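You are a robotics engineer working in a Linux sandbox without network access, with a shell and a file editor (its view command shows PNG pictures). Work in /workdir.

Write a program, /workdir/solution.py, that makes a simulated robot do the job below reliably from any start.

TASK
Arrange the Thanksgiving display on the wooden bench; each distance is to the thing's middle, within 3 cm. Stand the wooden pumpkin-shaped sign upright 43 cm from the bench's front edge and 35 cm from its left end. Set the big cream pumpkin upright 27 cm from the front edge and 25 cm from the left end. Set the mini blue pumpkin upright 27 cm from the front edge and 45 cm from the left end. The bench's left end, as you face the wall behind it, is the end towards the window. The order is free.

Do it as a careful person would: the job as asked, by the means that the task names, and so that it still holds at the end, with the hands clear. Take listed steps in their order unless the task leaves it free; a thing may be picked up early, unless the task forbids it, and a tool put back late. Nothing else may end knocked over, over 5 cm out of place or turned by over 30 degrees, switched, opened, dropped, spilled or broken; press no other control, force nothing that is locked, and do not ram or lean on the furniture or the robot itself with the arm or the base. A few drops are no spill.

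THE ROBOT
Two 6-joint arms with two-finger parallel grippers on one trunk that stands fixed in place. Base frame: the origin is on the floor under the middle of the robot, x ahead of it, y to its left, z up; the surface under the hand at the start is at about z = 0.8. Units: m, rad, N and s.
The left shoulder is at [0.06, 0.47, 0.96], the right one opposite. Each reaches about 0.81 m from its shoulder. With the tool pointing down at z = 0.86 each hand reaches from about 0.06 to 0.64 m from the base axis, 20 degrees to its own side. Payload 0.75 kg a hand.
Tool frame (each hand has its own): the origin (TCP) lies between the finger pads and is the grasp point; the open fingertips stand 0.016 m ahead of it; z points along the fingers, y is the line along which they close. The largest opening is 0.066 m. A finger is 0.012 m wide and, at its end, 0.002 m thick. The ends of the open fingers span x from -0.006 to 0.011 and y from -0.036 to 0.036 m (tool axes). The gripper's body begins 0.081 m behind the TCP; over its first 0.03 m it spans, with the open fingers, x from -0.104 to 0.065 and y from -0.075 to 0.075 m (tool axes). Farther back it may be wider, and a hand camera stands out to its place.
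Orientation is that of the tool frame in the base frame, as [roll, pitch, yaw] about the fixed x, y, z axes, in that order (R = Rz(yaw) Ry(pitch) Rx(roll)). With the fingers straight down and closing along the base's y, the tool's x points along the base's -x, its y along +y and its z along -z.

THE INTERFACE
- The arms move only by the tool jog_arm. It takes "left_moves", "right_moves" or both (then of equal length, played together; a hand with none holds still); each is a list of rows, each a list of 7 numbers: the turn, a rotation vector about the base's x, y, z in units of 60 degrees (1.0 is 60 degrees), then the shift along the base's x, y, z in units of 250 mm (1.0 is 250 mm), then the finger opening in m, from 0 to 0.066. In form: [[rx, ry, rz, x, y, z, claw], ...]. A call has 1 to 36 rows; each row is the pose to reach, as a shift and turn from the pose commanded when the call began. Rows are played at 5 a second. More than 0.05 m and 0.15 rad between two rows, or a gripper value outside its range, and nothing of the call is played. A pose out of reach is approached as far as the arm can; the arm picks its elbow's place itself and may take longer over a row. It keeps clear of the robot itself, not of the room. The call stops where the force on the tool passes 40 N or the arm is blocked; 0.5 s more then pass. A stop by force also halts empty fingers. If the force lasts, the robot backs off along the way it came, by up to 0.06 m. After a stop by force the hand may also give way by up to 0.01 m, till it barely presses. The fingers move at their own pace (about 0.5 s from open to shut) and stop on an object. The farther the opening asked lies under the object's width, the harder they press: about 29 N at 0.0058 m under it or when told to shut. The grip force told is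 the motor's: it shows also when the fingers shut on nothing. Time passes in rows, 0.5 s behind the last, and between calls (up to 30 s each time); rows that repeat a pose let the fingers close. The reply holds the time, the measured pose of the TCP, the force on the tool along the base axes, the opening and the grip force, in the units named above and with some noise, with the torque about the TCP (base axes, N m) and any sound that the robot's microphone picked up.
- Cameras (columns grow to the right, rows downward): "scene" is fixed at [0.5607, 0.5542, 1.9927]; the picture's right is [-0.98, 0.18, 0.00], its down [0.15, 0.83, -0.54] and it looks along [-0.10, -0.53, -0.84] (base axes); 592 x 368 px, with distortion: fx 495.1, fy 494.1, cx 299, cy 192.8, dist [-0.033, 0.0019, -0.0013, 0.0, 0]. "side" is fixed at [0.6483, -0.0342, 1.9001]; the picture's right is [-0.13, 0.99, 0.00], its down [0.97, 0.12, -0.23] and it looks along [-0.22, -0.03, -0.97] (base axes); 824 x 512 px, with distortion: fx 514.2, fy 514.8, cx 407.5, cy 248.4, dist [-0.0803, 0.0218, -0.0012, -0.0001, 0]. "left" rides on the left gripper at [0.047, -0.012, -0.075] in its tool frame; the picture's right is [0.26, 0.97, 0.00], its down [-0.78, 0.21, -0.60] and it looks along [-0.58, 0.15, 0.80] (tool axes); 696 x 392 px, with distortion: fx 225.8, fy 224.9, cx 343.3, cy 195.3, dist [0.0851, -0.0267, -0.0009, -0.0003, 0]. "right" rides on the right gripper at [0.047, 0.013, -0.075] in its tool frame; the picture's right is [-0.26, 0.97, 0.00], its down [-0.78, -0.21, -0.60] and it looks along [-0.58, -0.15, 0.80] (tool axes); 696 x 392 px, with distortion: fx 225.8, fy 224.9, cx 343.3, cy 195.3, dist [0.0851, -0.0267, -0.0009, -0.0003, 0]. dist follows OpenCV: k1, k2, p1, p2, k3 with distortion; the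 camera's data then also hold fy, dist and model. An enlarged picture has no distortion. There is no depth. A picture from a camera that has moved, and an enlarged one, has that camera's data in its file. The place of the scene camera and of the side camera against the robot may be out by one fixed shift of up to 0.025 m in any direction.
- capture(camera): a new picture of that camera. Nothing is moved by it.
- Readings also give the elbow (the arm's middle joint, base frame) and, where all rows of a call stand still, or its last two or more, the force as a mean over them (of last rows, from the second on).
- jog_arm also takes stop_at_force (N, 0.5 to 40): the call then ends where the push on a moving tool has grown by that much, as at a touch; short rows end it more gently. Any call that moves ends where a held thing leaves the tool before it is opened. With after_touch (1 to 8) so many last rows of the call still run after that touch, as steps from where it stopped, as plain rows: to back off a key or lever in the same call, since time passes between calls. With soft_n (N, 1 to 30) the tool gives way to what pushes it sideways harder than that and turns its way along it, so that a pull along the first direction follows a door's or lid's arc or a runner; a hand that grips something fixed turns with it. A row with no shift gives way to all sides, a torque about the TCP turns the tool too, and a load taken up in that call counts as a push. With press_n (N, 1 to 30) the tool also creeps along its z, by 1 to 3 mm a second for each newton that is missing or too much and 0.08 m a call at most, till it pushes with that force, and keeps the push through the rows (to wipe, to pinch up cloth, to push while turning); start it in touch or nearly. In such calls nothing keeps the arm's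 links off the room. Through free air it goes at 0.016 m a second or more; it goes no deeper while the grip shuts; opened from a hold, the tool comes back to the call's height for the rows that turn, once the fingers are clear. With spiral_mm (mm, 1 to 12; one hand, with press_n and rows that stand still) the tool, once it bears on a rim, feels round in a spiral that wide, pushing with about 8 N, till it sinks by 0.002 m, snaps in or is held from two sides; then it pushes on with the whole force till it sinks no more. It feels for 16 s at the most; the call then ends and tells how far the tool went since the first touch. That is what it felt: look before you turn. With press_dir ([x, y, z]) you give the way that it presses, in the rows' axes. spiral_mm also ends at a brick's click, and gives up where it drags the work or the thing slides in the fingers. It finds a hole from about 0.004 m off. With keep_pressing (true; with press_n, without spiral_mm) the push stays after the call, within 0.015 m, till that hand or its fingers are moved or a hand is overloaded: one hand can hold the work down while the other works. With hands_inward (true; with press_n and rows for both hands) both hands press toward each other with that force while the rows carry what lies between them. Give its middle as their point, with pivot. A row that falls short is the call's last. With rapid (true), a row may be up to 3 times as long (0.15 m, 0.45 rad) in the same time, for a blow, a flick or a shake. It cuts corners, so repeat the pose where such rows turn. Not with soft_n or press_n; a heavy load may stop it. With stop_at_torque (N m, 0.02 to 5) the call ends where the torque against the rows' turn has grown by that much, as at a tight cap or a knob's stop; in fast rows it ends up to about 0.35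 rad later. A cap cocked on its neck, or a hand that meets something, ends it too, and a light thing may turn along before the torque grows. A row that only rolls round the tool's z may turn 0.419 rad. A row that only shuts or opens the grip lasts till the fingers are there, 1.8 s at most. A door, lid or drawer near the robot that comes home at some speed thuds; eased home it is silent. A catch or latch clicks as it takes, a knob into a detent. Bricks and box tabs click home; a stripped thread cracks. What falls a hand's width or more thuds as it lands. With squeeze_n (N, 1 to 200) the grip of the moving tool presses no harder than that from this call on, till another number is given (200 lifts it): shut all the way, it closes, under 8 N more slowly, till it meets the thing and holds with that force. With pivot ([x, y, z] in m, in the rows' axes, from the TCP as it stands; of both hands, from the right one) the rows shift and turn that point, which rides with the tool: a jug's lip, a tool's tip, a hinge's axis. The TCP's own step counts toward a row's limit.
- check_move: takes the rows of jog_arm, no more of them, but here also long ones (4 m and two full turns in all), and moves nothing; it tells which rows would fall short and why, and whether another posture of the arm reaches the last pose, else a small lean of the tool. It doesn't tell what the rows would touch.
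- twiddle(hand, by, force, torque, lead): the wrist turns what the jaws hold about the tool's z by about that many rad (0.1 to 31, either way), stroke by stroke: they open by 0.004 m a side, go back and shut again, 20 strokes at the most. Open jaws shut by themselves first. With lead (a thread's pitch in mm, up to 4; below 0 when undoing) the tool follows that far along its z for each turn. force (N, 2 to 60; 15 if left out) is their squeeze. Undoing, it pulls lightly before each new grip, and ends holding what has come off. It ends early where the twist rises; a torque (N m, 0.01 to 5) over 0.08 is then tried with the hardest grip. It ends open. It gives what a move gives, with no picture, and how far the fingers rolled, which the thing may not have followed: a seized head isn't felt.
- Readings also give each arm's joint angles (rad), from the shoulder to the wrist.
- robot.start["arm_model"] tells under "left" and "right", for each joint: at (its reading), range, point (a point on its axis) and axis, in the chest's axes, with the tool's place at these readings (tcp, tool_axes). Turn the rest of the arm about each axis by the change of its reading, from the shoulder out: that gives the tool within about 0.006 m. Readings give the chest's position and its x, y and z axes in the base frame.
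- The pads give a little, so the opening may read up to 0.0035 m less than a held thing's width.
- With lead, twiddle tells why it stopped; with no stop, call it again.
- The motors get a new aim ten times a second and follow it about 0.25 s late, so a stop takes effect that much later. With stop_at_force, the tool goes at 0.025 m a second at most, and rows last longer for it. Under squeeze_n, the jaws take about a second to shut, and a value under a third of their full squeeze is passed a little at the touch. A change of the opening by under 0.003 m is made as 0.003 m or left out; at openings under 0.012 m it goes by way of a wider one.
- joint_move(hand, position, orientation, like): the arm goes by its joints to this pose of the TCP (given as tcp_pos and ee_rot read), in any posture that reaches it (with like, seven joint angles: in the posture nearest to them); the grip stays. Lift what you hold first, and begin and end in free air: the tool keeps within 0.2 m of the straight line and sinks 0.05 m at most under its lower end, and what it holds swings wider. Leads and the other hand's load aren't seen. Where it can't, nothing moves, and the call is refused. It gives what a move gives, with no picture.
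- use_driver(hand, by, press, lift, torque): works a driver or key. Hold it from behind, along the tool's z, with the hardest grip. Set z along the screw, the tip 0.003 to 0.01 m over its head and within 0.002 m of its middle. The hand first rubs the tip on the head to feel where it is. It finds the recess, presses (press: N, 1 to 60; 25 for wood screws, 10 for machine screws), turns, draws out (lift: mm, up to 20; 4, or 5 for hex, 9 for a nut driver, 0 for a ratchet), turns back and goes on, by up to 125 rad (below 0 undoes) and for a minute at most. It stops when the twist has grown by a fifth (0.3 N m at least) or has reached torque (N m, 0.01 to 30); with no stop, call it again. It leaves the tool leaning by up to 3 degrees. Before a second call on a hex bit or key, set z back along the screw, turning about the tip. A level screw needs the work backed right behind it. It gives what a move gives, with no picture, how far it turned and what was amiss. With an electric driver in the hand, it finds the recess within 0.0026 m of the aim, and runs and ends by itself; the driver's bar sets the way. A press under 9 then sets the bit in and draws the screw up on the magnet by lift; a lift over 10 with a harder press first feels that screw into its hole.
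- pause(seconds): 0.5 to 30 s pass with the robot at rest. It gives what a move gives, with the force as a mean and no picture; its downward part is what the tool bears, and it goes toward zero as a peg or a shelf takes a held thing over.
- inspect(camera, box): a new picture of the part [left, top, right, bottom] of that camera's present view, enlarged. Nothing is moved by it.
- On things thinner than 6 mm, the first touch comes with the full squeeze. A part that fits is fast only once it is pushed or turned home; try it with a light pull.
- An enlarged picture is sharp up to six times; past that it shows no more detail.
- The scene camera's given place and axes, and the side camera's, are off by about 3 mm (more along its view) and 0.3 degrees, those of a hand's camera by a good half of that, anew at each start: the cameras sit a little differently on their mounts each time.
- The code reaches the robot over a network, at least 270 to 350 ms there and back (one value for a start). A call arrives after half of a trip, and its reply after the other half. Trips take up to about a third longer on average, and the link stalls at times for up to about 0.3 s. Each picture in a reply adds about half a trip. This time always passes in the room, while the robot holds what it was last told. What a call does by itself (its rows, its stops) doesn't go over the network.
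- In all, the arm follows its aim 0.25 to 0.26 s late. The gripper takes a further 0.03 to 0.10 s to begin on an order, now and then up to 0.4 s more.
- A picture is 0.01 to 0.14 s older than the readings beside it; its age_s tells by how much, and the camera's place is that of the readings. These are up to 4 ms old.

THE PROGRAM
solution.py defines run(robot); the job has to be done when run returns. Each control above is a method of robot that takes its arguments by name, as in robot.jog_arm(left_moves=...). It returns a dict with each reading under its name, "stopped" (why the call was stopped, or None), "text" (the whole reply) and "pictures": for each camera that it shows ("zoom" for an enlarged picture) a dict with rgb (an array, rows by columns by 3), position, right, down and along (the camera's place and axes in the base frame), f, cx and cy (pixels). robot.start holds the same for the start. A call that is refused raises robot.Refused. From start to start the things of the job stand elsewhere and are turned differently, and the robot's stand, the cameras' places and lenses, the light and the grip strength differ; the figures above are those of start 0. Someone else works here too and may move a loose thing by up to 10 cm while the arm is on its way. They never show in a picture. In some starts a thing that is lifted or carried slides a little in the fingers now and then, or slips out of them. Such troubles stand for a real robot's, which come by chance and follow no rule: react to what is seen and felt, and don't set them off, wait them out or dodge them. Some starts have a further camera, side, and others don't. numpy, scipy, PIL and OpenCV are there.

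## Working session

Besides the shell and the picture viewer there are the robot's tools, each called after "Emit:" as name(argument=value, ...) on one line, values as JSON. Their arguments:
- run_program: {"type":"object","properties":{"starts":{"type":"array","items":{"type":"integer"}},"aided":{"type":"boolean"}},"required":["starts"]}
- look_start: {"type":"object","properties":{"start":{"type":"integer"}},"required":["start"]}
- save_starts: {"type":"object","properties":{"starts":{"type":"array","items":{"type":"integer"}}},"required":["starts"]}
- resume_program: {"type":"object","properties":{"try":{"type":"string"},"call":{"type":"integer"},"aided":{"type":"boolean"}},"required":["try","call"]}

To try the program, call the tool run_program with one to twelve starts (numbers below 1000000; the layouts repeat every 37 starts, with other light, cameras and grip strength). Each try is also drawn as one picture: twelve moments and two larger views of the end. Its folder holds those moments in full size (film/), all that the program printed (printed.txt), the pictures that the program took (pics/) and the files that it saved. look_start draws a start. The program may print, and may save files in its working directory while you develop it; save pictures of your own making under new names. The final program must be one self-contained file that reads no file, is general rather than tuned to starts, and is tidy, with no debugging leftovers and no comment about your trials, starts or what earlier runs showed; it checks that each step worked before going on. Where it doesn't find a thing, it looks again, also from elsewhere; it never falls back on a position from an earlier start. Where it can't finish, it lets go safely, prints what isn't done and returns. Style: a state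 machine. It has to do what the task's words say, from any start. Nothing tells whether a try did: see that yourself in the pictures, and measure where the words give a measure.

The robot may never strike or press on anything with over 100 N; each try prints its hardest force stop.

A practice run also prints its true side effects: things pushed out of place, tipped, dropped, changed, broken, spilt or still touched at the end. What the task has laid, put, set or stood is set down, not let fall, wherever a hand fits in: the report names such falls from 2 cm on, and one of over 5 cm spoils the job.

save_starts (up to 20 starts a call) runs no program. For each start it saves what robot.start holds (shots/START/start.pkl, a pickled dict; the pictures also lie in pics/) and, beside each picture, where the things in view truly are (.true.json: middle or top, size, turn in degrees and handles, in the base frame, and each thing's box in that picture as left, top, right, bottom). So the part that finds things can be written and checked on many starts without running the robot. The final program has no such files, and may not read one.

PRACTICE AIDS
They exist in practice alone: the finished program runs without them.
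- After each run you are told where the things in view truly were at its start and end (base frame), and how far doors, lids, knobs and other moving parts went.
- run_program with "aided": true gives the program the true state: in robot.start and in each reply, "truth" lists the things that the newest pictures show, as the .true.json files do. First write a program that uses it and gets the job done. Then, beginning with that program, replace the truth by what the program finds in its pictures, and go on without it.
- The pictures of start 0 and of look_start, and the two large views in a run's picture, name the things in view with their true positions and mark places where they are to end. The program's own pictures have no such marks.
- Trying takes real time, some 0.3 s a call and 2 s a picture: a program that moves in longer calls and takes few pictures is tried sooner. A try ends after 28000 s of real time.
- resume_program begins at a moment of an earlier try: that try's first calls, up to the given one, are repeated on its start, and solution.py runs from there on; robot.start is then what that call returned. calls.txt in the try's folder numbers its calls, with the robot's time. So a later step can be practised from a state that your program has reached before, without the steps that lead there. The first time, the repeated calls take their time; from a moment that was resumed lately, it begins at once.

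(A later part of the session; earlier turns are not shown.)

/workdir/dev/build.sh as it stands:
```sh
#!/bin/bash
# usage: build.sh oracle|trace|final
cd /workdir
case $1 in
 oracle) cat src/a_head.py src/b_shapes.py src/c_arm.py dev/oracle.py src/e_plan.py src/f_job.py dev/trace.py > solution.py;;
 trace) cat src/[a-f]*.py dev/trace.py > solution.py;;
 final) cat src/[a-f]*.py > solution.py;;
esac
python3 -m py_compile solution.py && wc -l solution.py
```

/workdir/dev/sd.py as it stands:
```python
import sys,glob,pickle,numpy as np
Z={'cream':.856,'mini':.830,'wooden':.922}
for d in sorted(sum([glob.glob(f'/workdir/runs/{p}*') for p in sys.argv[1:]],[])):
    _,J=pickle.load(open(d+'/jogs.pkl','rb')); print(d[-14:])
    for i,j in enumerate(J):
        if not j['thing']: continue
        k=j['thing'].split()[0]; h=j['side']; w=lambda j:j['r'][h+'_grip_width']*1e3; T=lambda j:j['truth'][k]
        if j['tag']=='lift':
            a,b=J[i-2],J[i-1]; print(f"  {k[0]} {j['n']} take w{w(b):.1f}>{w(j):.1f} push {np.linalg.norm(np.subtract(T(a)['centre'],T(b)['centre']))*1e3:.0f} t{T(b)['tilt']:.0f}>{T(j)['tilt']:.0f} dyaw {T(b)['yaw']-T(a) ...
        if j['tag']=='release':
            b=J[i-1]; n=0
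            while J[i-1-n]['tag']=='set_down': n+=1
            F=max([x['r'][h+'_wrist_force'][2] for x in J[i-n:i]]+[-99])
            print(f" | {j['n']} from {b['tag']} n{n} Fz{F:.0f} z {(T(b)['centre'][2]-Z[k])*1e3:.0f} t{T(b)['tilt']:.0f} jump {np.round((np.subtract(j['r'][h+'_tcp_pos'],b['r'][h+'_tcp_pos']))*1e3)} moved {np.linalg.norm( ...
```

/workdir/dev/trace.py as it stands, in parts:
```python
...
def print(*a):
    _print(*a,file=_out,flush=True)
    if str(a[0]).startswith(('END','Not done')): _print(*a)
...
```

Emit:
run_program(starts=[3120,3129,3133,8012,8027,8021,3126,18,4010,3114], aided=true)

```text
start 3120: the program ran to its end; ended at 265 s after 142 calls; force stops 0; side effects: none; picture: runs/053_start3120/film.png
truly, at the start (base frame, m): wooden pumpkin sign middle [0.644, -0.207, 0.922], turned 0.0 degrees; decorating bench middle [0.666, -0.64, 0.4], turned 0.0 degrees; cream pumpkin middle [0.309, -0.005, 0.856], turned -51.0 degrees; mini pumpkin middle [0.315, -0.17, 0.83], turned -82.0 degrees; tall foam gourd middle [0.35, -1.0, 0.869], turned 0.0 degrees; tall foam gourd middle [0.35, -1.151, 0.869], turned 0.0 degrees; fabric maple leaf middle [0.515, -1.063, 0.8], its own corners [[0.556, -1.049, 0.8], [0.478, -1.039, 0.8], [0.469, -1.083, 0.8], [0.554, -1.094, 0.8]], 100% lying open
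truly, at the end (base frame, m): wooden pumpkin sign middle [0.644, -0.207, 0.922], turned 0.0 degrees; decorating bench middle [0.666, -0.64, 0.4], turned 0.0 degrees; cream pumpkin middle [0.464, 0.124, 0.856], turned 0.0 degrees; mini pumpkin middle [0.315, -0.17, 0.83], turned -82.0 degrees
END cream [-6  4] t0 wooden [  14 -227] t1 mini [-155  -90] t0 tries [3, 0, 0]

start 3129: the program ran to its end; ended at 140 s after 76 calls; force stops 0; side effects: none; picture: runs/053_start3129/film.png
truly, at the start (base frame, m): wooden pumpkin sign middle [0.542, -0.26, 0.922], turned 0.0 degrees; decorating bench middle [0.666, -0.64, 0.4], turned 0.0 degrees; cream pumpkin middle [0.328, -0.087, 0.856], turned 59.0 degrees; mini pumpkin middle [0.34, -0.272, 0.83], turned 105.0 degrees; left bench drawer middle [0.407, -0.027, 0.669], slid to 0.0 (shut 0.0, open 0.36)
truly, at the end (base frame, m): wooden pumpkin sign middle [0.542, -0.26, 0.922], turned 0.0 degrees; decorating bench middle [0.666, -0.64, 0.4], turned 0.0 degrees; cream pumpkin middle [0.467, 0.126, 0.856], turned 66.0 degrees; mini pumpkin middle [0.34, -0.272, 0.83], turned 105.0 degrees
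truly, parts that move: left bench drawer slides from 0 (shut) to 360 (open) mm: 0 at the start, 0 to 0 on the way, 0 at the end
END cream [-3  6] t0 wooden [ -88 -280] t1 mini [-130 -192] t0 tries [1, 0, 0]

start 3133: the program ran to its end; ended at 125 s after 68 calls; force stops 0; side effects: none; picture: runs/053_start3133/film.png
truly, at the start (base frame, m): wooden pumpkin sign middle [0.637, -0.145, 0.922], turned 0.0 degrees; decorating bench middle [0.666, -0.69, 0.4], turned 0.0 degrees; cream pumpkin middle [0.309, 0.052, 0.856], turned 39.0 degrees; mini pumpkin middle [0.333, -0.106, 0.83], turned -10.0 degrees; left bench drawer middle [0.407, -0.077, 0.669], slid to 0.0 (shut 0.0, open 0.36)
truly, at the end (base frame, m): wooden pumpkin sign middle [0.637, -0.145, 0.922], turned 0.0 degrees; decorating bench middle [0.666, -0.69, 0.4], turned 0.0 degrees; cream pumpkin middle [0.473, 0.069, 0.856], turned 34.0 degrees; mini pumpkin middle [0.333, -0.106, 0.83], turned -10.0 degrees
truly, parts that move: left bench drawer slides from 0 (shut) to 360 (open) mm: 0 at the start, 0 to 0 on the way, 0 at the end
END cream [ 3 -1] t0 wooden [   7 -115] t1 mini [-137   24] t0 tries [1, 0, 0]

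start 8012: the program ran to its end; ended at 130 s after 71 calls; force stops 0; side effects: none; picture: runs/053_start8012/film.png
truly, at the start (base frame, m): wooden pumpkin sign middle [0.576, -0.188, 0.922], turned 0.0 degrees; decorating bench middle [0.666, -0.64, 0.4], turned 0.0 degrees; cream pumpkin middle [0.298, -0.004, 0.856], turned 93.0 degrees; mini pumpkin middle [0.293, -0.19, 0.83], turned 65.0 degrees; tall foam gourd middle [0.35, -1.0, 0.869], turned 0.0 degrees; left bench drawer middle [0.407, -0.027, 0.669], slid to 0.0 (shut 0.0, open 0.36); tall foam gourd middle [0.35, -1.151, 0.869], turned 0.0 degrees
truly, at the end (base frame, m): wooden pumpkin sign middle [0.576, -0.188, 0.922], turned 0.0 degrees; decorating bench middle [0.666, -0.64, 0.4], turned 0.0 degrees; cream pumpkin middle [0.467, 0.123, 0.856], turned 89.0 degrees; mini pumpkin middle [0.293, -0.19, 0.83], turned 65.0 degrees
truly, parts that move: left bench drawer slides from 0 (shut) to 360 (open) mm: 0 at the start, 0 to 0 on the way, 0 at the end
END cream [-3  3] t0 wooden [ -54 -208] t1 mini [-177 -110] t0 tries [1, 0, 0]

start 8027: the program ran to its end; ended at 264 s after 145 calls; force stops 0; side effects: none; picture: runs/053_start8027/film.png
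truly, at the start (base frame, m): wooden pumpkin sign middle [0.66, -0.085, 0.922], turned 0.0 degrees; decorating bench middle [0.666, -0.64, 0.4], turned 0.0 degrees; cream pumpkin middle [0.346, 0.117, 0.856], turned -68.0 degrees; mini pumpkin middle [0.367, -0.076, 0.83], turned -23.0 degrees; left bench drawer middle [0.407, -0.027, 0.669], slid to 0.0 (shut 0.0, open 0.36)
truly, at the end (base frame, m): wooden pumpkin sign middle [0.66, -0.085, 0.922], turned 0.0 degrees; decorating bench middle [0.666, -0.64, 0.4], turned 0.0 degrees; cream pumpkin middle [0.465, 0.123, 0.856], turned -5.0 degrees; mini pumpkin middle [0.367, -0.076, 0.83], turned -23.0 degrees
truly, parts that move: left bench drawer slides from 0 (shut) to 360 (open) mm: 0 at the start, 0 to 0 on the way, 0 at the end
END cream [-5  3] t0 wooden [  30 -105] t1 mini [-103    4] t0 tries [3, 0, 0]

start 8021: the program ran to its end; ended at 132 s after 75 calls; force stops 0; side effects: none; picture: runs/053_start8021/film.png
truly, at the start (base frame, m): wooden pumpkin sign middle [0.541, -0.201, 0.922], turned 0.0 degrees; decorating bench middle [0.666, -0.64, 0.4], turned 0.0 degrees; cream pumpkin middle [0.271, -0.007, 0.856], turned 33.0 degrees; mini pumpkin middle [0.304, -0.166, 0.83], turned 106.0 degrees; tall foam gourd middle [0.35, -1.0, 0.869], turned 0.0 degrees; left bench drawer middle [0.407, -0.027, 0.669], slid to 0.0 (shut 0.0, open 0.36); tall foam gourd middle [0.35, -1.151, 0.869], turned 0.0 degrees; fabric maple leaf middle [0.515, -1.063, 0.8], its own corners [[0.556, -1.049, 0.8], [0.478, -1.039, 0.8], [0.469, -1.083, 0.8], [0.554, -1.094, 0.8]], 100% lying open
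truly, at the end (base frame, m): wooden pumpkin sign middle [0.541, -0.201, 0.922], turned 0.0 degrees; decorating bench middle [0.666, -0.64, 0.4], turned 0.0 degrees; cream pumpkin middle [0.469, 0.126, 0.856], turned 38.0 degrees; mini pumpkin middle [0.304, -0.166, 0.83], turned 106.0 degrees
truly, parts that move: left bench drawer slides from 0 (shut) to 360 (open) mm: 0 at the start, 0 to 0 on the way, 0 at the end
END cream [-1  6] t0 wooden [ -89 -221] t1 mini [-166  -86] t0 tries [1, 0, 0]

start 3126: the program ran to its end; ended at 156 s after 81 calls; force stops 0; side effects: none; picture: runs/053_start3126/film.png
truly, at the start (base frame, m): wooden pumpkin sign middle [0.66, -0.115, 0.922], turned 0.0 degrees; decorating bench middle [0.666, -0.64, 0.4], turned 0.0 degrees; cream pumpkin middle [0.357, 0.094, 0.856], turned -162.0 degrees; mini pumpkin middle [0.351, -0.12, 0.83], turned 82.0 degrees; tall foam gourd middle [0.35, -1.0, 0.869], turned 0.0 degrees
truly, at the end (base frame, m): wooden pumpkin sign middle [0.66, -0.115, 0.922], turned 0.0 degrees; decorating bench middle [0.666, -0.64, 0.4], turned 0.0 degrees; cream pumpkin middle [0.467, 0.12, 0.856], turned -157.0 degrees; mini pumpkin middle [0.351, -0.12, 0.83], turned 82.0 degrees
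truly, parts that move: left bench drawer slides from 0 (shut) to 360 (open) mm: 0 at the start, 0 to 0 on the way, 0 at the end
END cream [-3  0] t0 wooden [  30 -135] t1 mini [-119  -40] t0 tries [2, 0, 0]

start 18: the program ran to its end; ended at 196 s after 104 calls; force stops 0; side effects: none; picture: runs/053_start18/film.png
truly, at the start (base frame, m): wooden pumpkin sign middle [0.66, -0.115, 0.922], turned 0.0 degrees; decorating bench middle [0.666, -0.64, 0.4], turned 0.0 degrees; cream pumpkin middle [0.357, 0.094, 0.856], turned -162.0 degrees; mini pumpkin middle [0.351, -0.12, 0.83], turned 82.0 degrees
truly, at the end (base frame, m): wooden pumpkin sign middle [0.66, -0.115, 0.922], turned 0.0 degrees; decorating bench middle [0.666, -0.64, 0.4], turned 0.0 degrees; cream pumpkin middle [0.465, 0.12, 0.856], turned -152.0 degrees; mini pumpkin middle [0.351, -0.12, 0.83], turned 82.0 degrees
END cream [-5  0] t0 wooden [  30 -135] t1 mini [-119  -40] t0 tries [2, 0, 0]

start 4010: the program ran to its end; ended at 126 s after 70 calls; force stops 0; side effects: none; picture: runs/053_start4010/film.png
truly, at the start (base frame, m): wooden pumpkin sign middle [0.587, -0.065, 0.922], turned 0.0 degrees; decorating bench middle [0.666, -0.59, 0.4], turned 0.0 degrees; cream pumpkin middle [0.359, 0.141, 0.856], turned 107.0 degrees; mini pumpkin middle [0.35, -0.075, 0.83], turned -5.0 degrees
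truly, at the end (base frame, m): wooden pumpkin sign middle [0.587, -0.065, 0.922], turned 0.0 degrees; decorating bench middle [0.666, -0.59, 0.4], turned 0.0 degrees; cream pumpkin middle [0.474, 0.17, 0.856], turned 89.0 degrees; mini pumpkin middle [0.35, -0.075, 0.83], turned -5.0 degrees
truly, parts that move: middle bench drawer slides from 0 (shut) to 360 (open) mm: 0 at the start, 0 to 0 on the way, 0 at the end
END cream [4 0] t0 wooden [ -43 -135] t1 mini [-120  -45] t0 tries [1, 0, 0]

start 3114: the program ran to its end; ended at 132 s after 75 calls; force stops 0; side effects: none; picture: runs/053_start3114/film.png
truly, at the start (base frame, m): wooden pumpkin sign middle [0.614, -0.25, 0.922], turned 0.0 degrees; decorating bench middle [0.666, -0.59, 0.4], turned 0.0 degrees; cream pumpkin middle [0.309, -0.044, 0.856], turned 36.0 degrees; mini pumpkin middle [0.327, -0.228, 0.83], turned 117.0 degrees; tall foam gourd middle [0.35, -0.95, 0.869], turned 0.0 degrees; tall foam gourd middle [0.35, -1.101, 0.869], turned 0.0 degrees; left bench drawer middle [0.407, 0.023, 0.669], slid to 0.0 (shut 0.0, open 0.36); middle bench drawer middle [0.407, -0.59, 0.669], slid to 0.0 (shut 0.0, open 0.36); fabric maple leaf middle [0.515, -1.013, 0.8], its own corners [[0.556, -0.999, 0.8], [0.478, -0.989, 0.8], [0.469, -1.033, 0.8], [0.554, -1.044, 0.8]], 100% lying open
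truly, at the end (base frame, m): wooden pumpkin sign middle [0.614, -0.25, 0.922], turned 0.0 degrees; decorating bench middle [0.666, -0.59, 0.4], turned 0.0 degrees; cream pumpkin middle [0.466, 0.17, 0.856], turned 40.0 degrees; mini pumpkin middle [0.327, -0.228, 0.83], turned 117.0 degrees; middle bench drawer middle [0.407, -0.59, 0.669], slid to 0.0 (shut 0.0, open 0.36)
truly, parts that move: left bench drawer slides from 0 (shut) to 360 (open) mm: 0 at the start, 0 to 0 on the way, 0 at the end; middle bench drawer slides from 0 (shut) to 360 (open) mm: 0 at the start, 0 to 0 on the way, 0 at the end
END cream [-4  0] t0 wooden [ -16 -320] t1 mini [-143 -198] t0 tries [1, 0, 0]
```

```bash
cd /workdir; dev/build.sh final; python3 dev/sd.py 053
```

```text
1551 solution.py
ns/053_start18
  c 37 take w17.8>11.9 push 0 t0>1 dyaw 0 | 50 from set_down n6 Fz13 z 0 t1 jump [-0.  0. -0.] moved 1 t0
  c 73 take w12.2>11.9 push 1 t0>1 dyaw 0 | 99 from set_down n7 Fz13 z 0 t0 jump [-0. -0.  0.] moved 0 t0
/053_start3114
  c 37 take w11.9>11.9 push 1 t0>1 dyaw 0 | 70 from set_down n6 Fz6 z 0 t1 jump [ 1.  1. -0.] moved 0 t0
/053_start3120
  c 57 take w11.9>11.9 push 3 t0>1 dyaw 0 | 83 from set_down n7 Fz10 z 0 t0 jump [-0. -0. -0.] moved 1 t0
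  c 107 take w11.9>11.9 push 4 t0>0 dyaw 0 | 137 from set_down n7 Fz13 z 1 t2 jump [-1.  1. -2.] moved 3 t0
/053_start3126
  c 54 take w11.8>11.8 push 1 t0>1 dyaw 0 | 76 from set_down n7 Fz12 z 0 t0 jump [-0. -0.  0.] moved 0 t0
/053_start3129
  c 38 take w11.7>11.7 push 1 t0>0 dyaw 1 | 71 from set_down n6 Fz11 z 1 t2 jump [-0. -1. -0.] moved 2 t0
/053_start3133
  c 37 take w11.8>11.8 push 2 t0>1 dyaw 0 | 63 from set_down n7 Fz8 z 1 t1 jump [ 0.  0. -0.] moved 1 t0
/053_start4010
  c 36 take w11.9>11.9 push 1 t0>0 dyaw 0 | 65 from set_down n6 Fz9 z 0 t0 jump [-0. -0. -0.] moved 0 t0
/053_start8012
  c 37 take w11.8>11.8 push 0 t0>1 dyaw 0 | 66 from set_down n6 Fz8 z 1 t1 jump [ 1.  1. -0.] moved 1 t0
/053_start8021
  c 37 take w11.8>11.8 push 0 t0>0 dyaw 0 | 70 from set_down n6 Fz9 z 1 t2 jump [ 0. -1.  0.] moved 2 t0
/053_start8027
  c 37 take w16.2>11.9 push 0 t0>1 dyaw 0 | 49 from set_down n5 Fz9 z 1 t1 jump [-1. -1. -1.] moved 1 t0
  c 73 take w11.9>11.9 push 1 t1>2 dyaw 4 | 87 from get_clear n0 Fz-99 z 0 t0 jump [ 0. -0.  1.] moved 0 t0
  c 111 take w11.9>11.9 push 4 t1>2 dyaw 6 | 140 from set_down n6 Fz9 z 1 t2 jump [-0. -0. -0.] moved 1 t0
```

```bash
cd /workdir; dev/build.sh final; awk 'length>120' solution.py; python3 -m pyflakes solution.py 2>&1 | head; grep -n "truth\|open(" solution.py; cp solution.py keep/v4.py; rm -rf keep/src_v4; cp -r src keep/src_v4; python3 -c "print([(s,s%37) for s in range(9000,9036,3)])"
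```

```text
1551 solution.py
python3.13: No module named pyflakes
[(9000, 9), (9003, 12), (9006, 15), (9009, 18), (9012, 21), (9015, 24), (9018, 27), (9021, 30), (9024, 33), (9027, 36), (9030, 2), (9033, 5)]
```

Emit:
run_program(starts=[9000,9003,9006,9009,9012,9015,9018,9021,9024,9026,9030,9033])

```text
start 9000: the program ran to its end; ended at 479 s after 291 calls; force stops 0; side effects: none; picture: runs/054_start9000/film.png
truly, at the start (base frame, m): wooden pumpkin sign middle [0.565, -0.149, 0.922], turned 0.0 degrees; decorating bench middle [0.666, -0.69, 0.4], turned 0.0 degrees; cream pumpkin middle [0.364, 0.002, 0.856], turned -104.0 degrees; mini pumpkin middle [0.346, -0.147, 0.83], turned 90.0 degrees; left bench drawer middle [0.407, -0.077, 0.669], slid to 0.0 (shut 0.0, open 0.36)
truly, at the end (base frame, m): wooden pumpkin sign middle [0.629, -0.033, 0.922], turned 53.0 degrees; decorating bench middle [0.666, -0.69, 0.4], turned 0.0 degrees; cream pumpkin middle [0.464, 0.065, 0.856], turned -121.0 degrees; mini pumpkin middle [0.465, -0.129, 0.83], turned 70.0 degrees
truly, parts that move: left bench drawer slides from 0 (shut) to 360 (open) mm: 0 at the start, 0 to 0 on the way, 0 at the end

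start 9003: the program ran to its end; ended at 526 s after 346 calls; force stops 0; side effects: none; picture: runs/054_start9003/film.png
truly, at the start (base frame, m): wooden pumpkin sign middle [0.644, -0.207, 0.922], turned 0.0 degrees; decorating bench middle [0.666, -0.64, 0.4], turned 0.0 degrees; cream pumpkin middle [0.309, -0.005, 0.856], turned -51.0 degrees; mini pumpkin middle [0.315, -0.17, 0.83], turned -82.0 degrees
truly, at the end (base frame, m): wooden pumpkin sign middle [0.625, 0.022, 0.922], turned 14.0 degrees; decorating bench middle [0.666, -0.64, 0.4], turned 0.0 degrees; cream pumpkin middle [0.466, 0.124, 0.856], turned -4.0 degrees; mini pumpkin middle [0.472, -0.081, 0.83], turned -76.0 degrees
truly, parts that move: lantern door turns from 0 (shut) to 120 (open) degrees: 0 at the start, 0 to 0 on the way, 0 at the end

start 9006: the program ran to its end; ended at 406 s after 266 calls; force stops 0; side effects: none; picture: runs/054_start9006/film.png
truly, at the start (base frame, m): wooden pumpkin sign middle [0.553, -0.364, 0.922], turned 0.0 degrees; decorating bench middle [0.666, -0.69, 0.4], turned 0.0 degrees; cream pumpkin middle [0.329, -0.153, 0.856], turned -159.0 degrees; mini pumpkin middle [0.33, -0.364, 0.83], turned -147.0 degrees
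truly, at the end (base frame, m): wooden pumpkin sign middle [0.628, -0.027, 0.922], turned 52.0 degrees; decorating bench middle [0.666, -0.69, 0.4], turned 0.0 degrees; cream pumpkin middle [0.465, 0.065, 0.856], turned 150.0 degrees; mini pumpkin middle [0.465, -0.13, 0.83], turned -162.0 degrees

start 9009: the program ran to its end; ended at 563 s after 328 calls; force stops 0; side effects: none; picture: runs/054_start9009/film.png
truly, at the start (base frame, m): wooden pumpkin sign middle [0.66, -0.115, 0.922], turned 0.0 degrees; decorating bench middle [0.666, -0.64, 0.4], turned 0.0 degrees; cream pumpkin middle [0.357, 0.094, 0.856], turned -162.0 degrees; mini pumpkin middle [0.351, -0.12, 0.83], turned 82.0 degrees
truly, at the end (base frame, m): wooden pumpkin sign middle [0.628, 0.021, 0.922], turned 35.0 degrees; decorating bench middle [0.666, -0.64, 0.4], turned 0.0 degrees; cream pumpkin middle [0.465, 0.122, 0.856], turned -157.0 degrees; mini pumpkin middle [0.467, -0.082, 0.83], turned 83.0 degrees

start 9012: the program ran to its end; ended at 618 s after 369 calls; force stops 0; side effects: none; picture: runs/054_start9012/film.png
truly, at the start (base frame, m): wooden pumpkin sign middle [0.542, -0.26, 0.922], turned 0.0 degrees; decorating bench middle [0.666, -0.64, 0.4], turned 0.0 degrees; cream pumpkin middle [0.328, -0.087, 0.856], turned 59.0 degrees; mini pumpkin middle [0.34, -0.272, 0.83], turned 105.0 degrees; left bench drawer middle [0.407, -0.027, 0.669], slid to 0.0 (shut 0.0, open 0.36)
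truly, at the end (base frame, m): wooden pumpkin sign middle [0.626, 0.02, 0.922], turned 13.0 degrees; decorating bench middle [0.666, -0.64, 0.4], turned 0.0 degrees; cream pumpkin middle [0.47, 0.121, 0.856], turned 66.0 degrees; mini pumpkin middle [0.47, -0.079, 0.83], turned 121.0 degrees
truly, parts that move: left bench drawer slides from 0 (shut) to 360 (open) mm: 0 at the start, 0 to 0 on the way, 0 at the end; middle bench drawer slides from 0 (shut) to 360 (open) mm: 0 at the start, 0 to 0 on the way, 0 at the end

start 9015: the program ran to its end; ended at 459 s after 297 calls; force stops 0; side effects: none; picture: runs/054_start9015/film.png
truly, at the start (base frame, m): wooden pumpkin sign middle [0.543, -0.103, 0.922], turned 0.0 degrees; decorating bench middle [0.666, -0.54, 0.4], turned 0.0 degrees; cream pumpkin middle [0.266, 0.102, 0.856], turned 130.0 degrees; mini pumpkin middle [0.305, -0.095, 0.83], turned -34.0 degrees; tall foam gourd middle [0.35, -0.9, 0.869], turned 0.0 degrees; middle bench drawer middle [0.407, -0.54, 0.669], slid to 0.0 (shut 0.0, open 0.36); fabric maple leaf middle [0.515, -0.963, 0.8], its own corners [[0.556, -0.949, 0.8], [0.478, -0.939, 0.8], [0.469, -0.983, 0.8], [0.554, -0.994, 0.8]], 100% lying open; tall foam gourd middle [0.35, -1.051, 0.869], turned 0.0 degrees
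truly, at the end (base frame, m): wooden pumpkin sign middle [0.624, 0.117, 0.922], turned 13.0 degrees; decorating bench middle [0.666, -0.54, 0.4], turned 0.0 degrees; cream pumpkin middle [0.463, 0.217, 0.856], turned 132.0 degrees; mini pumpkin middle [0.459, 0.021, 0.83], turned -3.0 degrees; tall foam gourd middle [0.35, -0.9, 0.869], turned 0.0 degrees; middle bench drawer middle [0.407, -0.54, 0.669], slid to 0.0 (shut 0.0, open 0.36)
truly, parts that move: middle bench drawer slides from 0 (shut) to 360 (open) mm: 0 at the start, 0 to 0 on the way, 0 at the end; left bench drawer slides from 0 (shut) to 360 (open) mm: 0 at the start, 0 to 0 on the way, 0 at the end

start 9018: the program ran to its end; ended at 471 s after 297 calls; force stops 0; side effects: none; picture: runs/054_start9018/film.png
truly, at the start (base frame, m): wooden pumpkin sign middle [0.555, -0.374, 0.922], turned 0.0 degrees; decorating bench middle [0.666, -0.69, 0.4], turned 0.0 degrees; cream pumpkin middle [0.326, -0.199, 0.856], turned 0.0 degrees; mini pumpkin middle [0.335, -0.367, 0.83], turned 4.0 degrees; left bench drawer middle [0.407, -0.077, 0.669], slid to 0.0 (shut 0.0, open 0.36)
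truly, at the end (base frame, m): wooden pumpkin sign middle [0.631, -0.032, 0.922], turned 59.0 degrees; decorating bench middle [0.666, -0.69, 0.4], turned 0.0 degrees; cream pumpkin middle [0.47, 0.072, 0.856], turned 30.0 degrees; mini pumpkin middle [0.467, -0.131, 0.83], turned 4.0 degrees
truly, parts that move: left bench drawer slides from 0 (shut) to 360 (open) mm: 0 at the start, 0 to 0 on the way, 0 at the end; middle bench drawer slides from 0 (shut) to 360 (open) mm: 0 at the start, 0 to 0 on the way, 0 at the end

start 9021: the program ran to its end; ended at 454 s after 299 calls; force stops 0; side effects: none; picture: runs/054_start9021/film.png
truly, at the start (base frame, m): wooden pumpkin sign middle [0.643, -0.146, 0.922], turned 0.0 degrees; decorating bench middle [0.666, -0.64, 0.4], turned 0.0 degrees; cream pumpkin middle [0.386, -0.012, 0.856], turned -77.0 degrees; mini pumpkin middle [0.357, -0.153, 0.83], turned -61.0 degrees
truly, at the end (base frame, m): wooden pumpkin sign middle [0.625, 0.016, 0.922], turned 14.0 degrees; decorating bench middle [0.666, -0.64, 0.4], turned 0.0 degrees; cream pumpkin middle [0.466, 0.122, 0.856], turned -92.0 degrees; mini pumpkin middle [0.469, -0.082, 0.83], turned -56.0 degrees

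start 9024: the program ran to its end; ended at 514 s after 312 calls; force stops 0; side effects: none; picture: runs/054_start9024/film.png
truly, at the start (base frame, m): wooden pumpkin sign middle [0.633, -0.175, 0.922], turned 0.0 degrees; decorating bench middle [0.666, -0.64, 0.4], turned 0.0 degrees; cream pumpkin middle [0.374, 0.036, 0.856], turned -119.0 degrees; mini pumpkin middle [0.352, -0.16, 0.83], turned 74.0 degrees
truly, at the end (base frame, m): wooden pumpkin sign middle [0.63, 0.018, 0.922], turned 14.0 degrees; decorating bench middle [0.666, -0.64, 0.4], turned 0.0 degrees; cream pumpkin middle [0.468, 0.122, 0.856], turned -115.0 degrees; mini pumpkin middle [0.469, -0.083, 0.83], turned 74.0 degrees

start 9026: the program ran to its end; ended at 378 s after 213 calls; force stops 0; side effects: none; picture: runs/054_start9026/film.png
truly, at the start (base frame, m): wooden pumpkin sign middle [0.66, -0.085, 0.922], turned 0.0 degrees; decorating bench middle [0.666, -0.64, 0.4], turned 0.0 degrees; cream pumpkin middle [0.346, 0.117, 0.856], turned -68.0 degrees; mini pumpkin middle [0.367, -0.076, 0.83], turned -23.0 degrees
truly, at the end (base frame, m): wooden pumpkin sign middle [0.625, 0.017, 0.922], turned 23.0 degrees; decorating bench middle [0.666, -0.64, 0.4], turned 0.0 degrees; cream pumpkin middle [0.467, 0.123, 0.856], turned -82.0 degrees; mini pumpkin middle [0.467, -0.084, 0.83], turned -6.0 degrees
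truly, parts that move: lantern door turns from 0 (shut) to 120 (open) degrees: 0 at the start, 0 to 0 on the way, 0 at the end

start 9030: the program ran to its end; ended at 442 s after 303 calls; force stops 0; side effects: none; picture: runs/054_start9030/film.png
truly, at the start (base frame, m): wooden pumpkin sign middle [0.647, -0.174, 0.922], turned 0.0 degrees; decorating bench middle [0.666, -0.64, 0.4], turned 0.0 degrees; cream pumpkin middle [0.392, 0.014, 0.856], turned -117.0 degrees; mini pumpkin middle [0.412, -0.137, 0.83], turned -171.0 degrees
truly, at the end (base frame, m): wooden pumpkin sign middle [0.627, 0.017, 0.922], turned 14.0 degrees; decorating bench middle [0.666, -0.64, 0.4], turned 0.0 degrees; cream pumpkin middle [0.466, 0.122, 0.856], turned -121.0 degrees; mini pumpkin middle [0.468, -0.083, 0.83], turned -174.0 degrees

start 9033: the program ran to its end; ended at 442 s after 289 calls; force stops 0; side effects: none; picture: runs/054_start9033/film.png
truly, at the start (base frame, m): wooden pumpkin sign middle [0.626, -0.424, 0.922], turned 0.0 degrees; decorating bench middle [0.666, -0.69, 0.4], turned 0.0 degrees; cream pumpkin middle [0.371, -0.227, 0.856], turned 88.0 degrees; mini pumpkin middle [0.392, -0.44, 0.83], turned -110.0 degrees
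truly, at the end (base frame, m): wooden pumpkin sign middle [0.633, -0.025, 0.922], turned 54.0 degrees; decorating bench middle [0.666, -0.69, 0.4], turned 0.0 degrees; cream pumpkin middle [0.464, 0.071, 0.856], turned 135.0 degrees; mini pumpkin middle [0.466, -0.128, 0.83], turned -120.0 degrees
truly, parts that move: left bench drawer slides from 0 (shut) to 360 (open) mm: 0 at the start, 0 to 0 on the way, 0 at the end; lantern door turns from 0 (shut) to 120 (open) degrees: 0 at the start, 0 to 0 on the way, 0 at the end; middle bench drawer slides from 0 (shut) to 360 (open) mm: 0 at the start, 0 to 0 on the way, 0 at the end
```

View /workdir/runs/054_start9026/film.png

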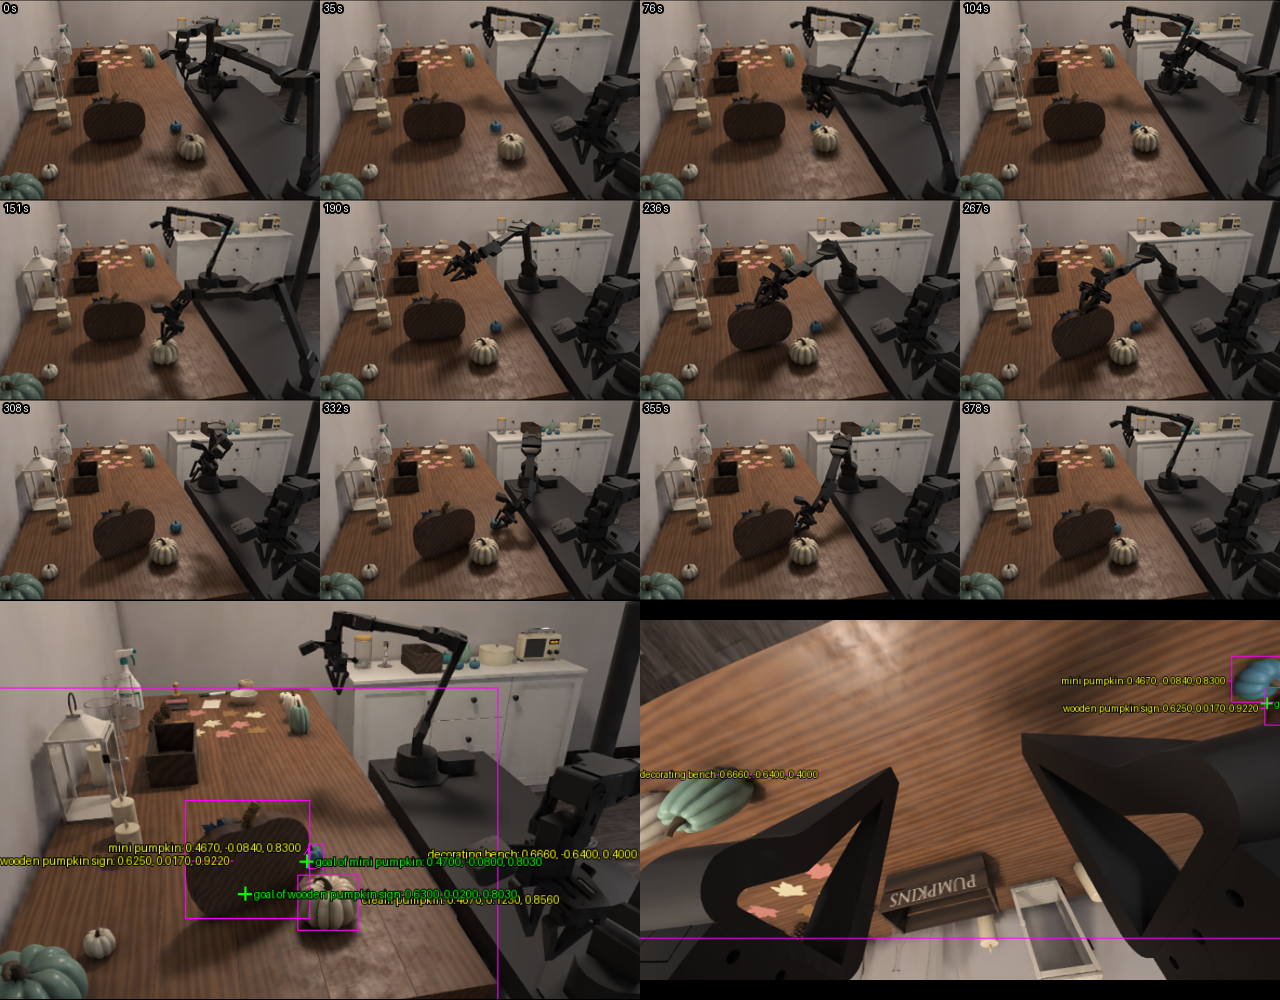

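Emit:
run_program(starts=[9001,9004,9007,9010,9013,9016,9019,9022,9025,9028,9031,9034])

```text
start 9001: the program ran to its end; ended at 515 s after 324 calls; force stops 0; side effects: none; picture: runs/055_start9001/film.png
truly, at the start (base frame, m): wooden pumpkin sign middle [0.566, -0.191, 0.922], turned 0.0 degrees; decorating bench middle [0.666, -0.64, 0.4], turned 0.0 degrees; cream pumpkin middle [0.284, 0.002, 0.856], turned -137.0 degrees; mini pumpkin middle [0.301, -0.153, 0.83], turned 162.0 degrees; tall foam gourd middle [0.35, -1.0, 0.869], turned 0.0 degrees; tall foam gourd middle [0.35, -1.151, 0.869], turned 0.0 degrees; fabric maple leaf middle [0.515, -1.063, 0.8], its own corners [[0.556, -1.049, 0.8], [0.478, -1.039, 0.8], [0.469, -1.083, 0.8], [0.554, -1.094, 0.8]], 100% lying open
truly, at the end (base frame, m): wooden pumpkin sign middle [0.626, 0.017, 0.922], turned 10.0 degrees; decorating bench middle [0.666, -0.64, 0.4], turned 0.0 degrees; cream pumpkin middle [0.466, 0.122, 0.856], turned -135.0 degrees; mini pumpkin middle [0.47, -0.081, 0.83], turned 156.0 degrees
truly, parts that move: left bench drawer slides from 0 (shut) to 360 (open) mm: 0 at the start, 0 to 0 on the way, 0 at the end

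start 9004: the program ran to its end; ended at 586 s after 402 calls; force stops 4, the hardest at 40 N; side effects: none; picture: runs/055_start9004/film.png
truly, at the start (base frame, m): wooden pumpkin sign middle [0.607, -0.316, 0.922], turned 0.0 degrees; decorating bench middle [0.666, -0.64, 0.4], turned 0.0 degrees; cream pumpkin middle [0.346, -0.139, 0.856], turned 12.0 degrees; mini pumpkin middle [0.334, -0.276, 0.83], turned 101.0 degrees; tall foam gourd middle [0.35, -1.0, 0.869], turned 0.0 degrees
truly, at the end (base frame, m): wooden pumpkin sign middle [0.63, 0.019, 0.922], turned 16.0 degrees; decorating bench middle [0.666, -0.64, 0.4], turned 0.0 degrees; cream pumpkin middle [0.465, 0.123, 0.856], turned 17.0 degrees; mini pumpkin middle [0.47, -0.083, 0.83], turned 105.0 degrees
truly, parts that move: lantern door turns from 0 (shut) to 120 (open) degrees: 0 at the start, 0 to 0 on the way, 0 at the end

start 9007: the program ran to its end; ended at 476 s after 302 calls; force stops 0; side effects: none; picture: runs/055_start9007/film.png
truly, at the start (base frame, m): wooden pumpkin sign middle [0.515, -0.19, 0.922], turned 0.0 degrees; decorating bench middle [0.666, -0.64, 0.4], turned 0.0 degrees; cream pumpkin middle [0.271, -0.013, 0.856], turned -172.0 degrees; mini pumpkin middle [0.287, -0.171, 0.83], turned 51.0 degrees
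truly, at the end (base frame, m): wooden pumpkin sign middle [0.627, 0.018, 0.922], turned 15.0 degrees; decorating bench middle [0.666, -0.64, 0.4], turned 0.0 degrees; cream pumpkin middle [0.464, 0.12, 0.856], turned -164.0 degrees; mini pumpkin middle [0.47, -0.081, 0.83], turned 62.0 degrees

start 9010: the program ran to its end; ended at 506 s after 286 calls; force stops 0; side effects: none; picture: runs/055_start9010/film.png
truly, at the start (base frame, m): wooden pumpkin sign middle [0.602, -0.142, 0.922], turned 0.0 degrees; decorating bench middle [0.666, -0.69, 0.4], turned 0.0 degrees; cream pumpkin middle [0.352, 0.053, 0.856], turned -89.0 degrees; mini pumpkin middle [0.362, -0.097, 0.83], turned 36.0 degrees
truly, at the end (base frame, m): wooden pumpkin sign middle [0.623, -0.039, 0.922], turned 18.0 degrees; decorating bench middle [0.666, -0.69, 0.4], turned 0.0 degrees; cream pumpkin middle [0.455, 0.067, 0.856], turned -111.0 degrees; mini pumpkin middle [0.463, -0.134, 0.83], turned 25.0 degrees

start 9013: the program ran to its end; ended at 429 s after 276 calls; force stops 3, the hardest at 40 N; side effects: none; picture: runs/055_start9013/film.png
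truly, at the start (base frame, m): wooden pumpkin sign middle [0.583, -0.153, 0.922], turned 0.0 degrees; decorating bench middle [0.666, -0.64, 0.4], turned 0.0 degrees; cream pumpkin middle [0.372, 0.023, 0.856], turned -175.0 degrees; mini pumpkin middle [0.374, -0.162, 0.83], turned -72.0 degrees
truly, at the end (base frame, m): wooden pumpkin sign middle [0.627, 0.017, 0.922], turned 14.0 degrees; decorating bench middle [0.666, -0.64, 0.4], turned 0.0 degrees; cream pumpkin middle [0.467, 0.121, 0.856], turned -166.0 degrees; mini pumpkin middle [0.469, -0.083, 0.83], turned -71.0 degrees

start 9016: the program ran to its end; ended at 305 s after 181 calls; force stops 0; side effects: none; picture: runs/055_start9016/film.png
truly, at the start (base frame, m): wooden pumpkin sign middle [0.637, -0.145, 0.922], turned 0.0 degrees; decorating bench middle [0.666, -0.69, 0.4], turned 0.0 degrees; cream pumpkin middle [0.309, 0.052, 0.856], turned 39.0 degrees; mini pumpkin middle [0.333, -0.106, 0.83], turned -10.0 degrees; left bench drawer middle [0.407, -0.077, 0.669], slid to 0.0 (shut 0.0, open 0.36)
truly, at the end (base frame, m): wooden pumpkin sign middle [0.629, -0.033, 0.922], turned 10.0 degrees; decorating bench middle [0.666, -0.69, 0.4], turned 0.0 degrees; cream pumpkin middle [0.473, 0.073, 0.856], turned 36.0 degrees; mini pumpkin middle [0.472, -0.134, 0.83], turned -20.0 degrees
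truly, parts that move: left bench drawer slides from 0 (shut) to 360 (open) mm: 0 at the start, 0 to 0 on the way, 0 at the end

start 9019: the program ran to its end; ended at 434 s after 274 calls; force stops 0; side effects: none; picture: runs/055_start9019/film.png
truly, at the start (base frame, m): wooden pumpkin sign middle [0.48, -0.088, 0.922], turned 0.0 degrees; decorating bench middle [0.666, -0.54, 0.4], turned 0.0 degrees; cream pumpkin middle [0.276, 0.103, 0.856], turned 150.0 degrees; mini pumpkin middle [0.284, -0.094, 0.83], turned -12.0 degrees; left bench drawer middle [0.407, 0.073, 0.669], slid to 0.0 (shut 0.0, open 0.36)
truly, at the end (base frame, m): wooden pumpkin sign middle [0.626, 0.12, 0.922], turned 15.0 degrees; decorating bench middle [0.666, -0.54, 0.4], turned 0.0 degrees; cream pumpkin middle [0.466, 0.223, 0.856], turned 144.0 degrees; mini pumpkin middle [0.466, 0.02, 0.83], turned 12.0 degrees; tall foam gourd middle [0.35, -0.9, 0.869], turned 0.0 degrees; middle bench drawer middle [0.407, -0.54, 0.669], slid to 0.0 (shut 0.0, open 0.36)
truly, parts that move: left bench drawer slides from 0 (shut) to 360 (open) mm: 0 at the start, 0 to 0 on the way, 0 at the end; middle bench drawer slides from 0 (shut) to 360 (open) mm: 0 at the start, 0 to 0 on the way, 0 at the end

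start 9022: the program ran to its end; ended at 611 s after 401 calls; force stops 0; side effects: none; picture: runs/055_start9022/film.png
truly, at the start (base frame, m): wooden pumpkin sign middle [0.568, -0.211, 0.922], turned 0.0 degrees; decorating bench middle [0.666, -0.64, 0.4], turned 0.0 degrees; cream pumpkin middle [0.329, -0.061, 0.856], turned -24.0 degrees; mini pumpkin middle [0.352, -0.196, 0.83], turned 112.0 degrees
truly, at the end (base frame, m): wooden pumpkin sign middle [0.63, 0.02, 0.922], turned 13.0 degrees; decorating bench middle [0.666, -0.64, 0.4], turned 0.0 degrees; cream pumpkin middle [0.466, 0.121, 0.856], turned 5.0 degrees; mini pumpkin middle [0.468, -0.081, 0.83], turned 141.0 degrees

start 9025: the program ran to its end; ended at 688 s after 426 calls; force stops 0; side effects: none; picture: runs/055_start9025/film.png
truly, at the start (base frame, m): wooden pumpkin sign middle [0.575, -0.309, 0.922], turned 0.0 degrees; decorating bench middle [0.666, -0.59, 0.4], turned 0.0 degrees; cream pumpkin middle [0.351, -0.101, 0.856], turned -146.0 degrees; mini pumpkin middle [0.365, -0.292, 0.83], turned -153.0 degrees; tall foam gourd middle [0.35, -0.95, 0.869], turned 0.0 degrees; tall foam gourd middle [0.35, -1.101, 0.869], turned 0.0 degrees
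truly, at the end (base frame, m): wooden pumpkin sign middle [0.627, 0.066, 0.922], turned 14.0 degrees; decorating bench middle [0.666, -0.59, 0.4], turned 0.0 degrees; cream pumpkin middle [0.466, 0.174, 0.856], turned -130.0 degrees; mini pumpkin middle [0.465, -0.027, 0.83], turned -162.0 degrees
truly, parts that move: lantern door turns from 0 (shut) to 120 (open) degrees: 0 at the start, 0 to 0 on the way, 0 at the end

start 9028: the program ran to its end; ended at 490 s after 319 calls; force stops 0; side effects: none; picture: runs/055_start9028/film.png
truly, at the start (base frame, m): wooden pumpkin sign middle [0.653, -0.275, 0.922], turned 0.0 degrees; decorating bench middle [0.666, -0.64, 0.4], turned 0.0 degrees; cream pumpkin middle [0.335, -0.121, 0.856], turned -134.0 degrees; mini pumpkin middle [0.347, -0.266, 0.83], turned 69.0 degrees; left bench drawer middle [0.407, -0.027, 0.669], slid to 0.0 (shut 0.0, open 0.36)
truly, at the end (base frame, m): wooden pumpkin sign middle [0.629, 0.019, 0.922], turned 14.0 degrees; decorating bench middle [0.666, -0.64, 0.4], turned 0.0 degrees; cream pumpkin middle [0.466, 0.125, 0.856], turned -95.0 degrees; mini pumpkin middle [0.467, -0.08, 0.83], turned 70.0 degrees
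truly, parts that move: left bench drawer slides from 0 (shut) to 360 (open) mm: 0 at the start, 0 to 0 on the way, 0 at the end; lantern door turns from 0 (shut) to 120 (open) degrees: 0 at the start, 0 to 0 on the way, 0 at the end; middle bench drawer slides from 0 (shut) to 360 (open) mm: 0 at the start, 0 to 0 on the way, 0 at the end

start 9031: the program ran to its end; ended at 512 s after 305 calls; force stops 0; side effects: none; picture: runs/055_start9031/film.png
truly, at the start (base frame, m): wooden pumpkin sign middle [0.434, -0.265, 0.922], turned 0.0 degrees; decorating bench middle [0.666, -0.69, 0.4], turned 0.0 degrees; cream pumpkin middle [0.262, -0.059, 0.856], turned -131.0 degrees; mini pumpkin middle [0.24, -0.221, 0.83], turned -11.0 degrees; left bench drawer middle [0.407, -0.077, 0.669], slid to 0.0 (shut 0.0, open 0.36)
truly, at the end (base frame, m): wooden pumpkin sign middle [0.631, -0.036, 0.922], turned 75.0 degrees; decorating bench middle [0.666, -0.69, 0.4], turned 0.0 degrees; cream pumpkin middle [0.469, 0.062, 0.856], turned -122.0 degrees; mini pumpkin middle [0.468, -0.138, 0.83], turned 8.0 degrees
truly, parts that move: left bench drawer slides from 0 (shut) to 360 (open) mm: 0 at the start, 0 to 0 on the way, 0 at the end

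start 9034: the program ran to its end; ended at 564 s after 357 calls; force stops 0; side effects: none; picture: runs/055_start9034/film.png
truly, at the start (base frame, m): wooden pumpkin sign middle [0.614, -0.25, 0.922], turned 0.0 degrees; decorating bench middle [0.666, -0.59, 0.4], turned 0.0 degrees; cream pumpkin middle [0.309, -0.044, 0.856], turned 36.0 degrees; mini pumpkin middle [0.327, -0.228, 0.83], turned 117.0 degrees; tall foam gourd middle [0.35, -0.95, 0.869], turned 0.0 degrees; tall foam gourd middle [0.35, -1.101, 0.869], turned 0.0 degrees
truly, at the end (base frame, m): wooden pumpkin sign middle [0.624, 0.066, 0.922], turned 15.0 degrees; decorating bench middle [0.666, -0.59, 0.4], turned 0.0 degrees; cream pumpkin middle [0.464, 0.17, 0.856], turned 35.0 degrees; mini pumpkin middle [0.467, -0.034, 0.83], turned 97.0 degrees
truly, parts that move: middle bench drawer slides from 0 (shut) to 360 (open) mm: 0 at the start, 0 to 0 on the way, 0 at the end; lantern door turns from 0 (shut) to 120 (open) degrees: 0 at the start, 0 to 0 on the way, 0 at the end
```

```bash
cd /workdir && cmp solution.py keep/v4.py && echo same && wc -l solution.py && ls runs | tail -30 && for d in runs/054* runs/055*; do echo "$d: left=$(grep -ci 'left the tool' $d/calls.txt) $(tail -1 $d/printed.txt)"; done
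```

```text
same
1551 solution.py
053_start3129
053_start3133
053_start4010
053_start8012
053_start8021
053_start8027
054_start9000
054_start9003
054_start9006
054_start9009
054_start9012
054_start9015
054_start9018
054_start9021
054_start9024
054_start9026
054_start9030
054_start9033
055_start9001
055_start9004
055_start9007
055_start9010
055_start9013
055_start9016
055_start9019
055_start9022
055_start9025
055_start9028
055_start9031
055_start9034
runs/054_start9000: left=0 
runs/054_start9003: left=0 
runs/054_start9006: left=0 
runs/054_start9009: left=0 
runs/054_start9012: left=0 
runs/054_start9015: left=0 
runs/054_start9018: left=0 
runs/054_start9021: left=0 
runs/054_start9024: left=0 
runs/054_start9026: left=0 
runs/054_start9030: left=0 
runs/054_start9033: left=0 
runs/055_start9001: left=0 
runs/055_start9004: left=0 
runs/055_start9007: left=0 
runs/055_start9010: left=0 
runs/055_start9013: left=0 
runs/055_start9016: left=0 
runs/055_start9019: left=0 
runs/055_start9022: left=0 
runs/055_start9025: left=0 
runs/055_start9028: left=0 
runs/055_start9031: left=0 
runs/055_start9034: left=0 
```

```bash
cd /workdir && grep -n -i -E "start [0-9]|trial|debug|TODO|open\(|pickle|truth|earlier run" solution.py | head -20; sed -n 1,60p solution.py
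```

```text
"""Arranges the Thanksgiving display: a wooden sign and two pumpkins on the bench.

The bench's edges and the three things are found by fitting their outlines in the
pictures. Each thing is then picked up under the hand camera's guidance, carried low
over the bench, set down by feel and measured again. A thing that one arm cannot bring
all the way is set down in between for the other arm. `Job` is the state machine.
"""
from dataclasses import dataclass, field, replace
from operator import itemgetter

import cv2
import numpy as np
from scipy.spatial.transform import Rotation, Slerp

# Where each thing's middle belongs: metres from the bench's front edge and its left end.
PLACES = {
    "cream pumpkin": (0.27, 0.25),
    "wooden sign": (0.43, 0.35),
    "mini pumpkin": (0.27, 0.45),
}
TOLERANCE = 0.03
TOP = 0.8  # height of the bench top
CLEAR_HEIGHT = 1.1  # a hand this high passes over everything in the working area
OPEN = 0.066  # largest opening of the fingers
UP = np.array([0.0, 0.0, 1.0])


# ---------------------------------------------------------------------------- geometry

def unit(v):
    return v / np.maximum(np.linalg.norm(v, axis=-1, keepdims=True), 1e-12)


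def wrap(angle):
    return (angle + np.pi) % (2 * np.pi) - np.pi


def ramp(value, low, high):
    return np.clip((value - low) / (high - low), 0, 1)


def turned(vector):
    return Rotation.from_rotvec(vector).as_matrix()


def aimed(azimuth, dip):
    """Axes whose x points to the azimuth and dips below level, and whose y stays level."""
    a, d = np.broadcast_arrays(azimuth, dip)
    x = np.stack([np.cos(a) * np.cos(d), np.sin(a) * np.cos(d), -np.sin(d)], -1)
    y = np.stack([-np.sin(a), np.cos(a), 0 * a], -1)
    return np.stack([x, y, np.cross(x, y)], -1)


def grid(*axes):
    return np.stack(np.meshgrid(*axes, indexing="ij"), -1).reshape(-1, len(axes))


@dataclass
class Pose:
    """A place and its axes (as columns); both may carry leading batch dimensions."""
```

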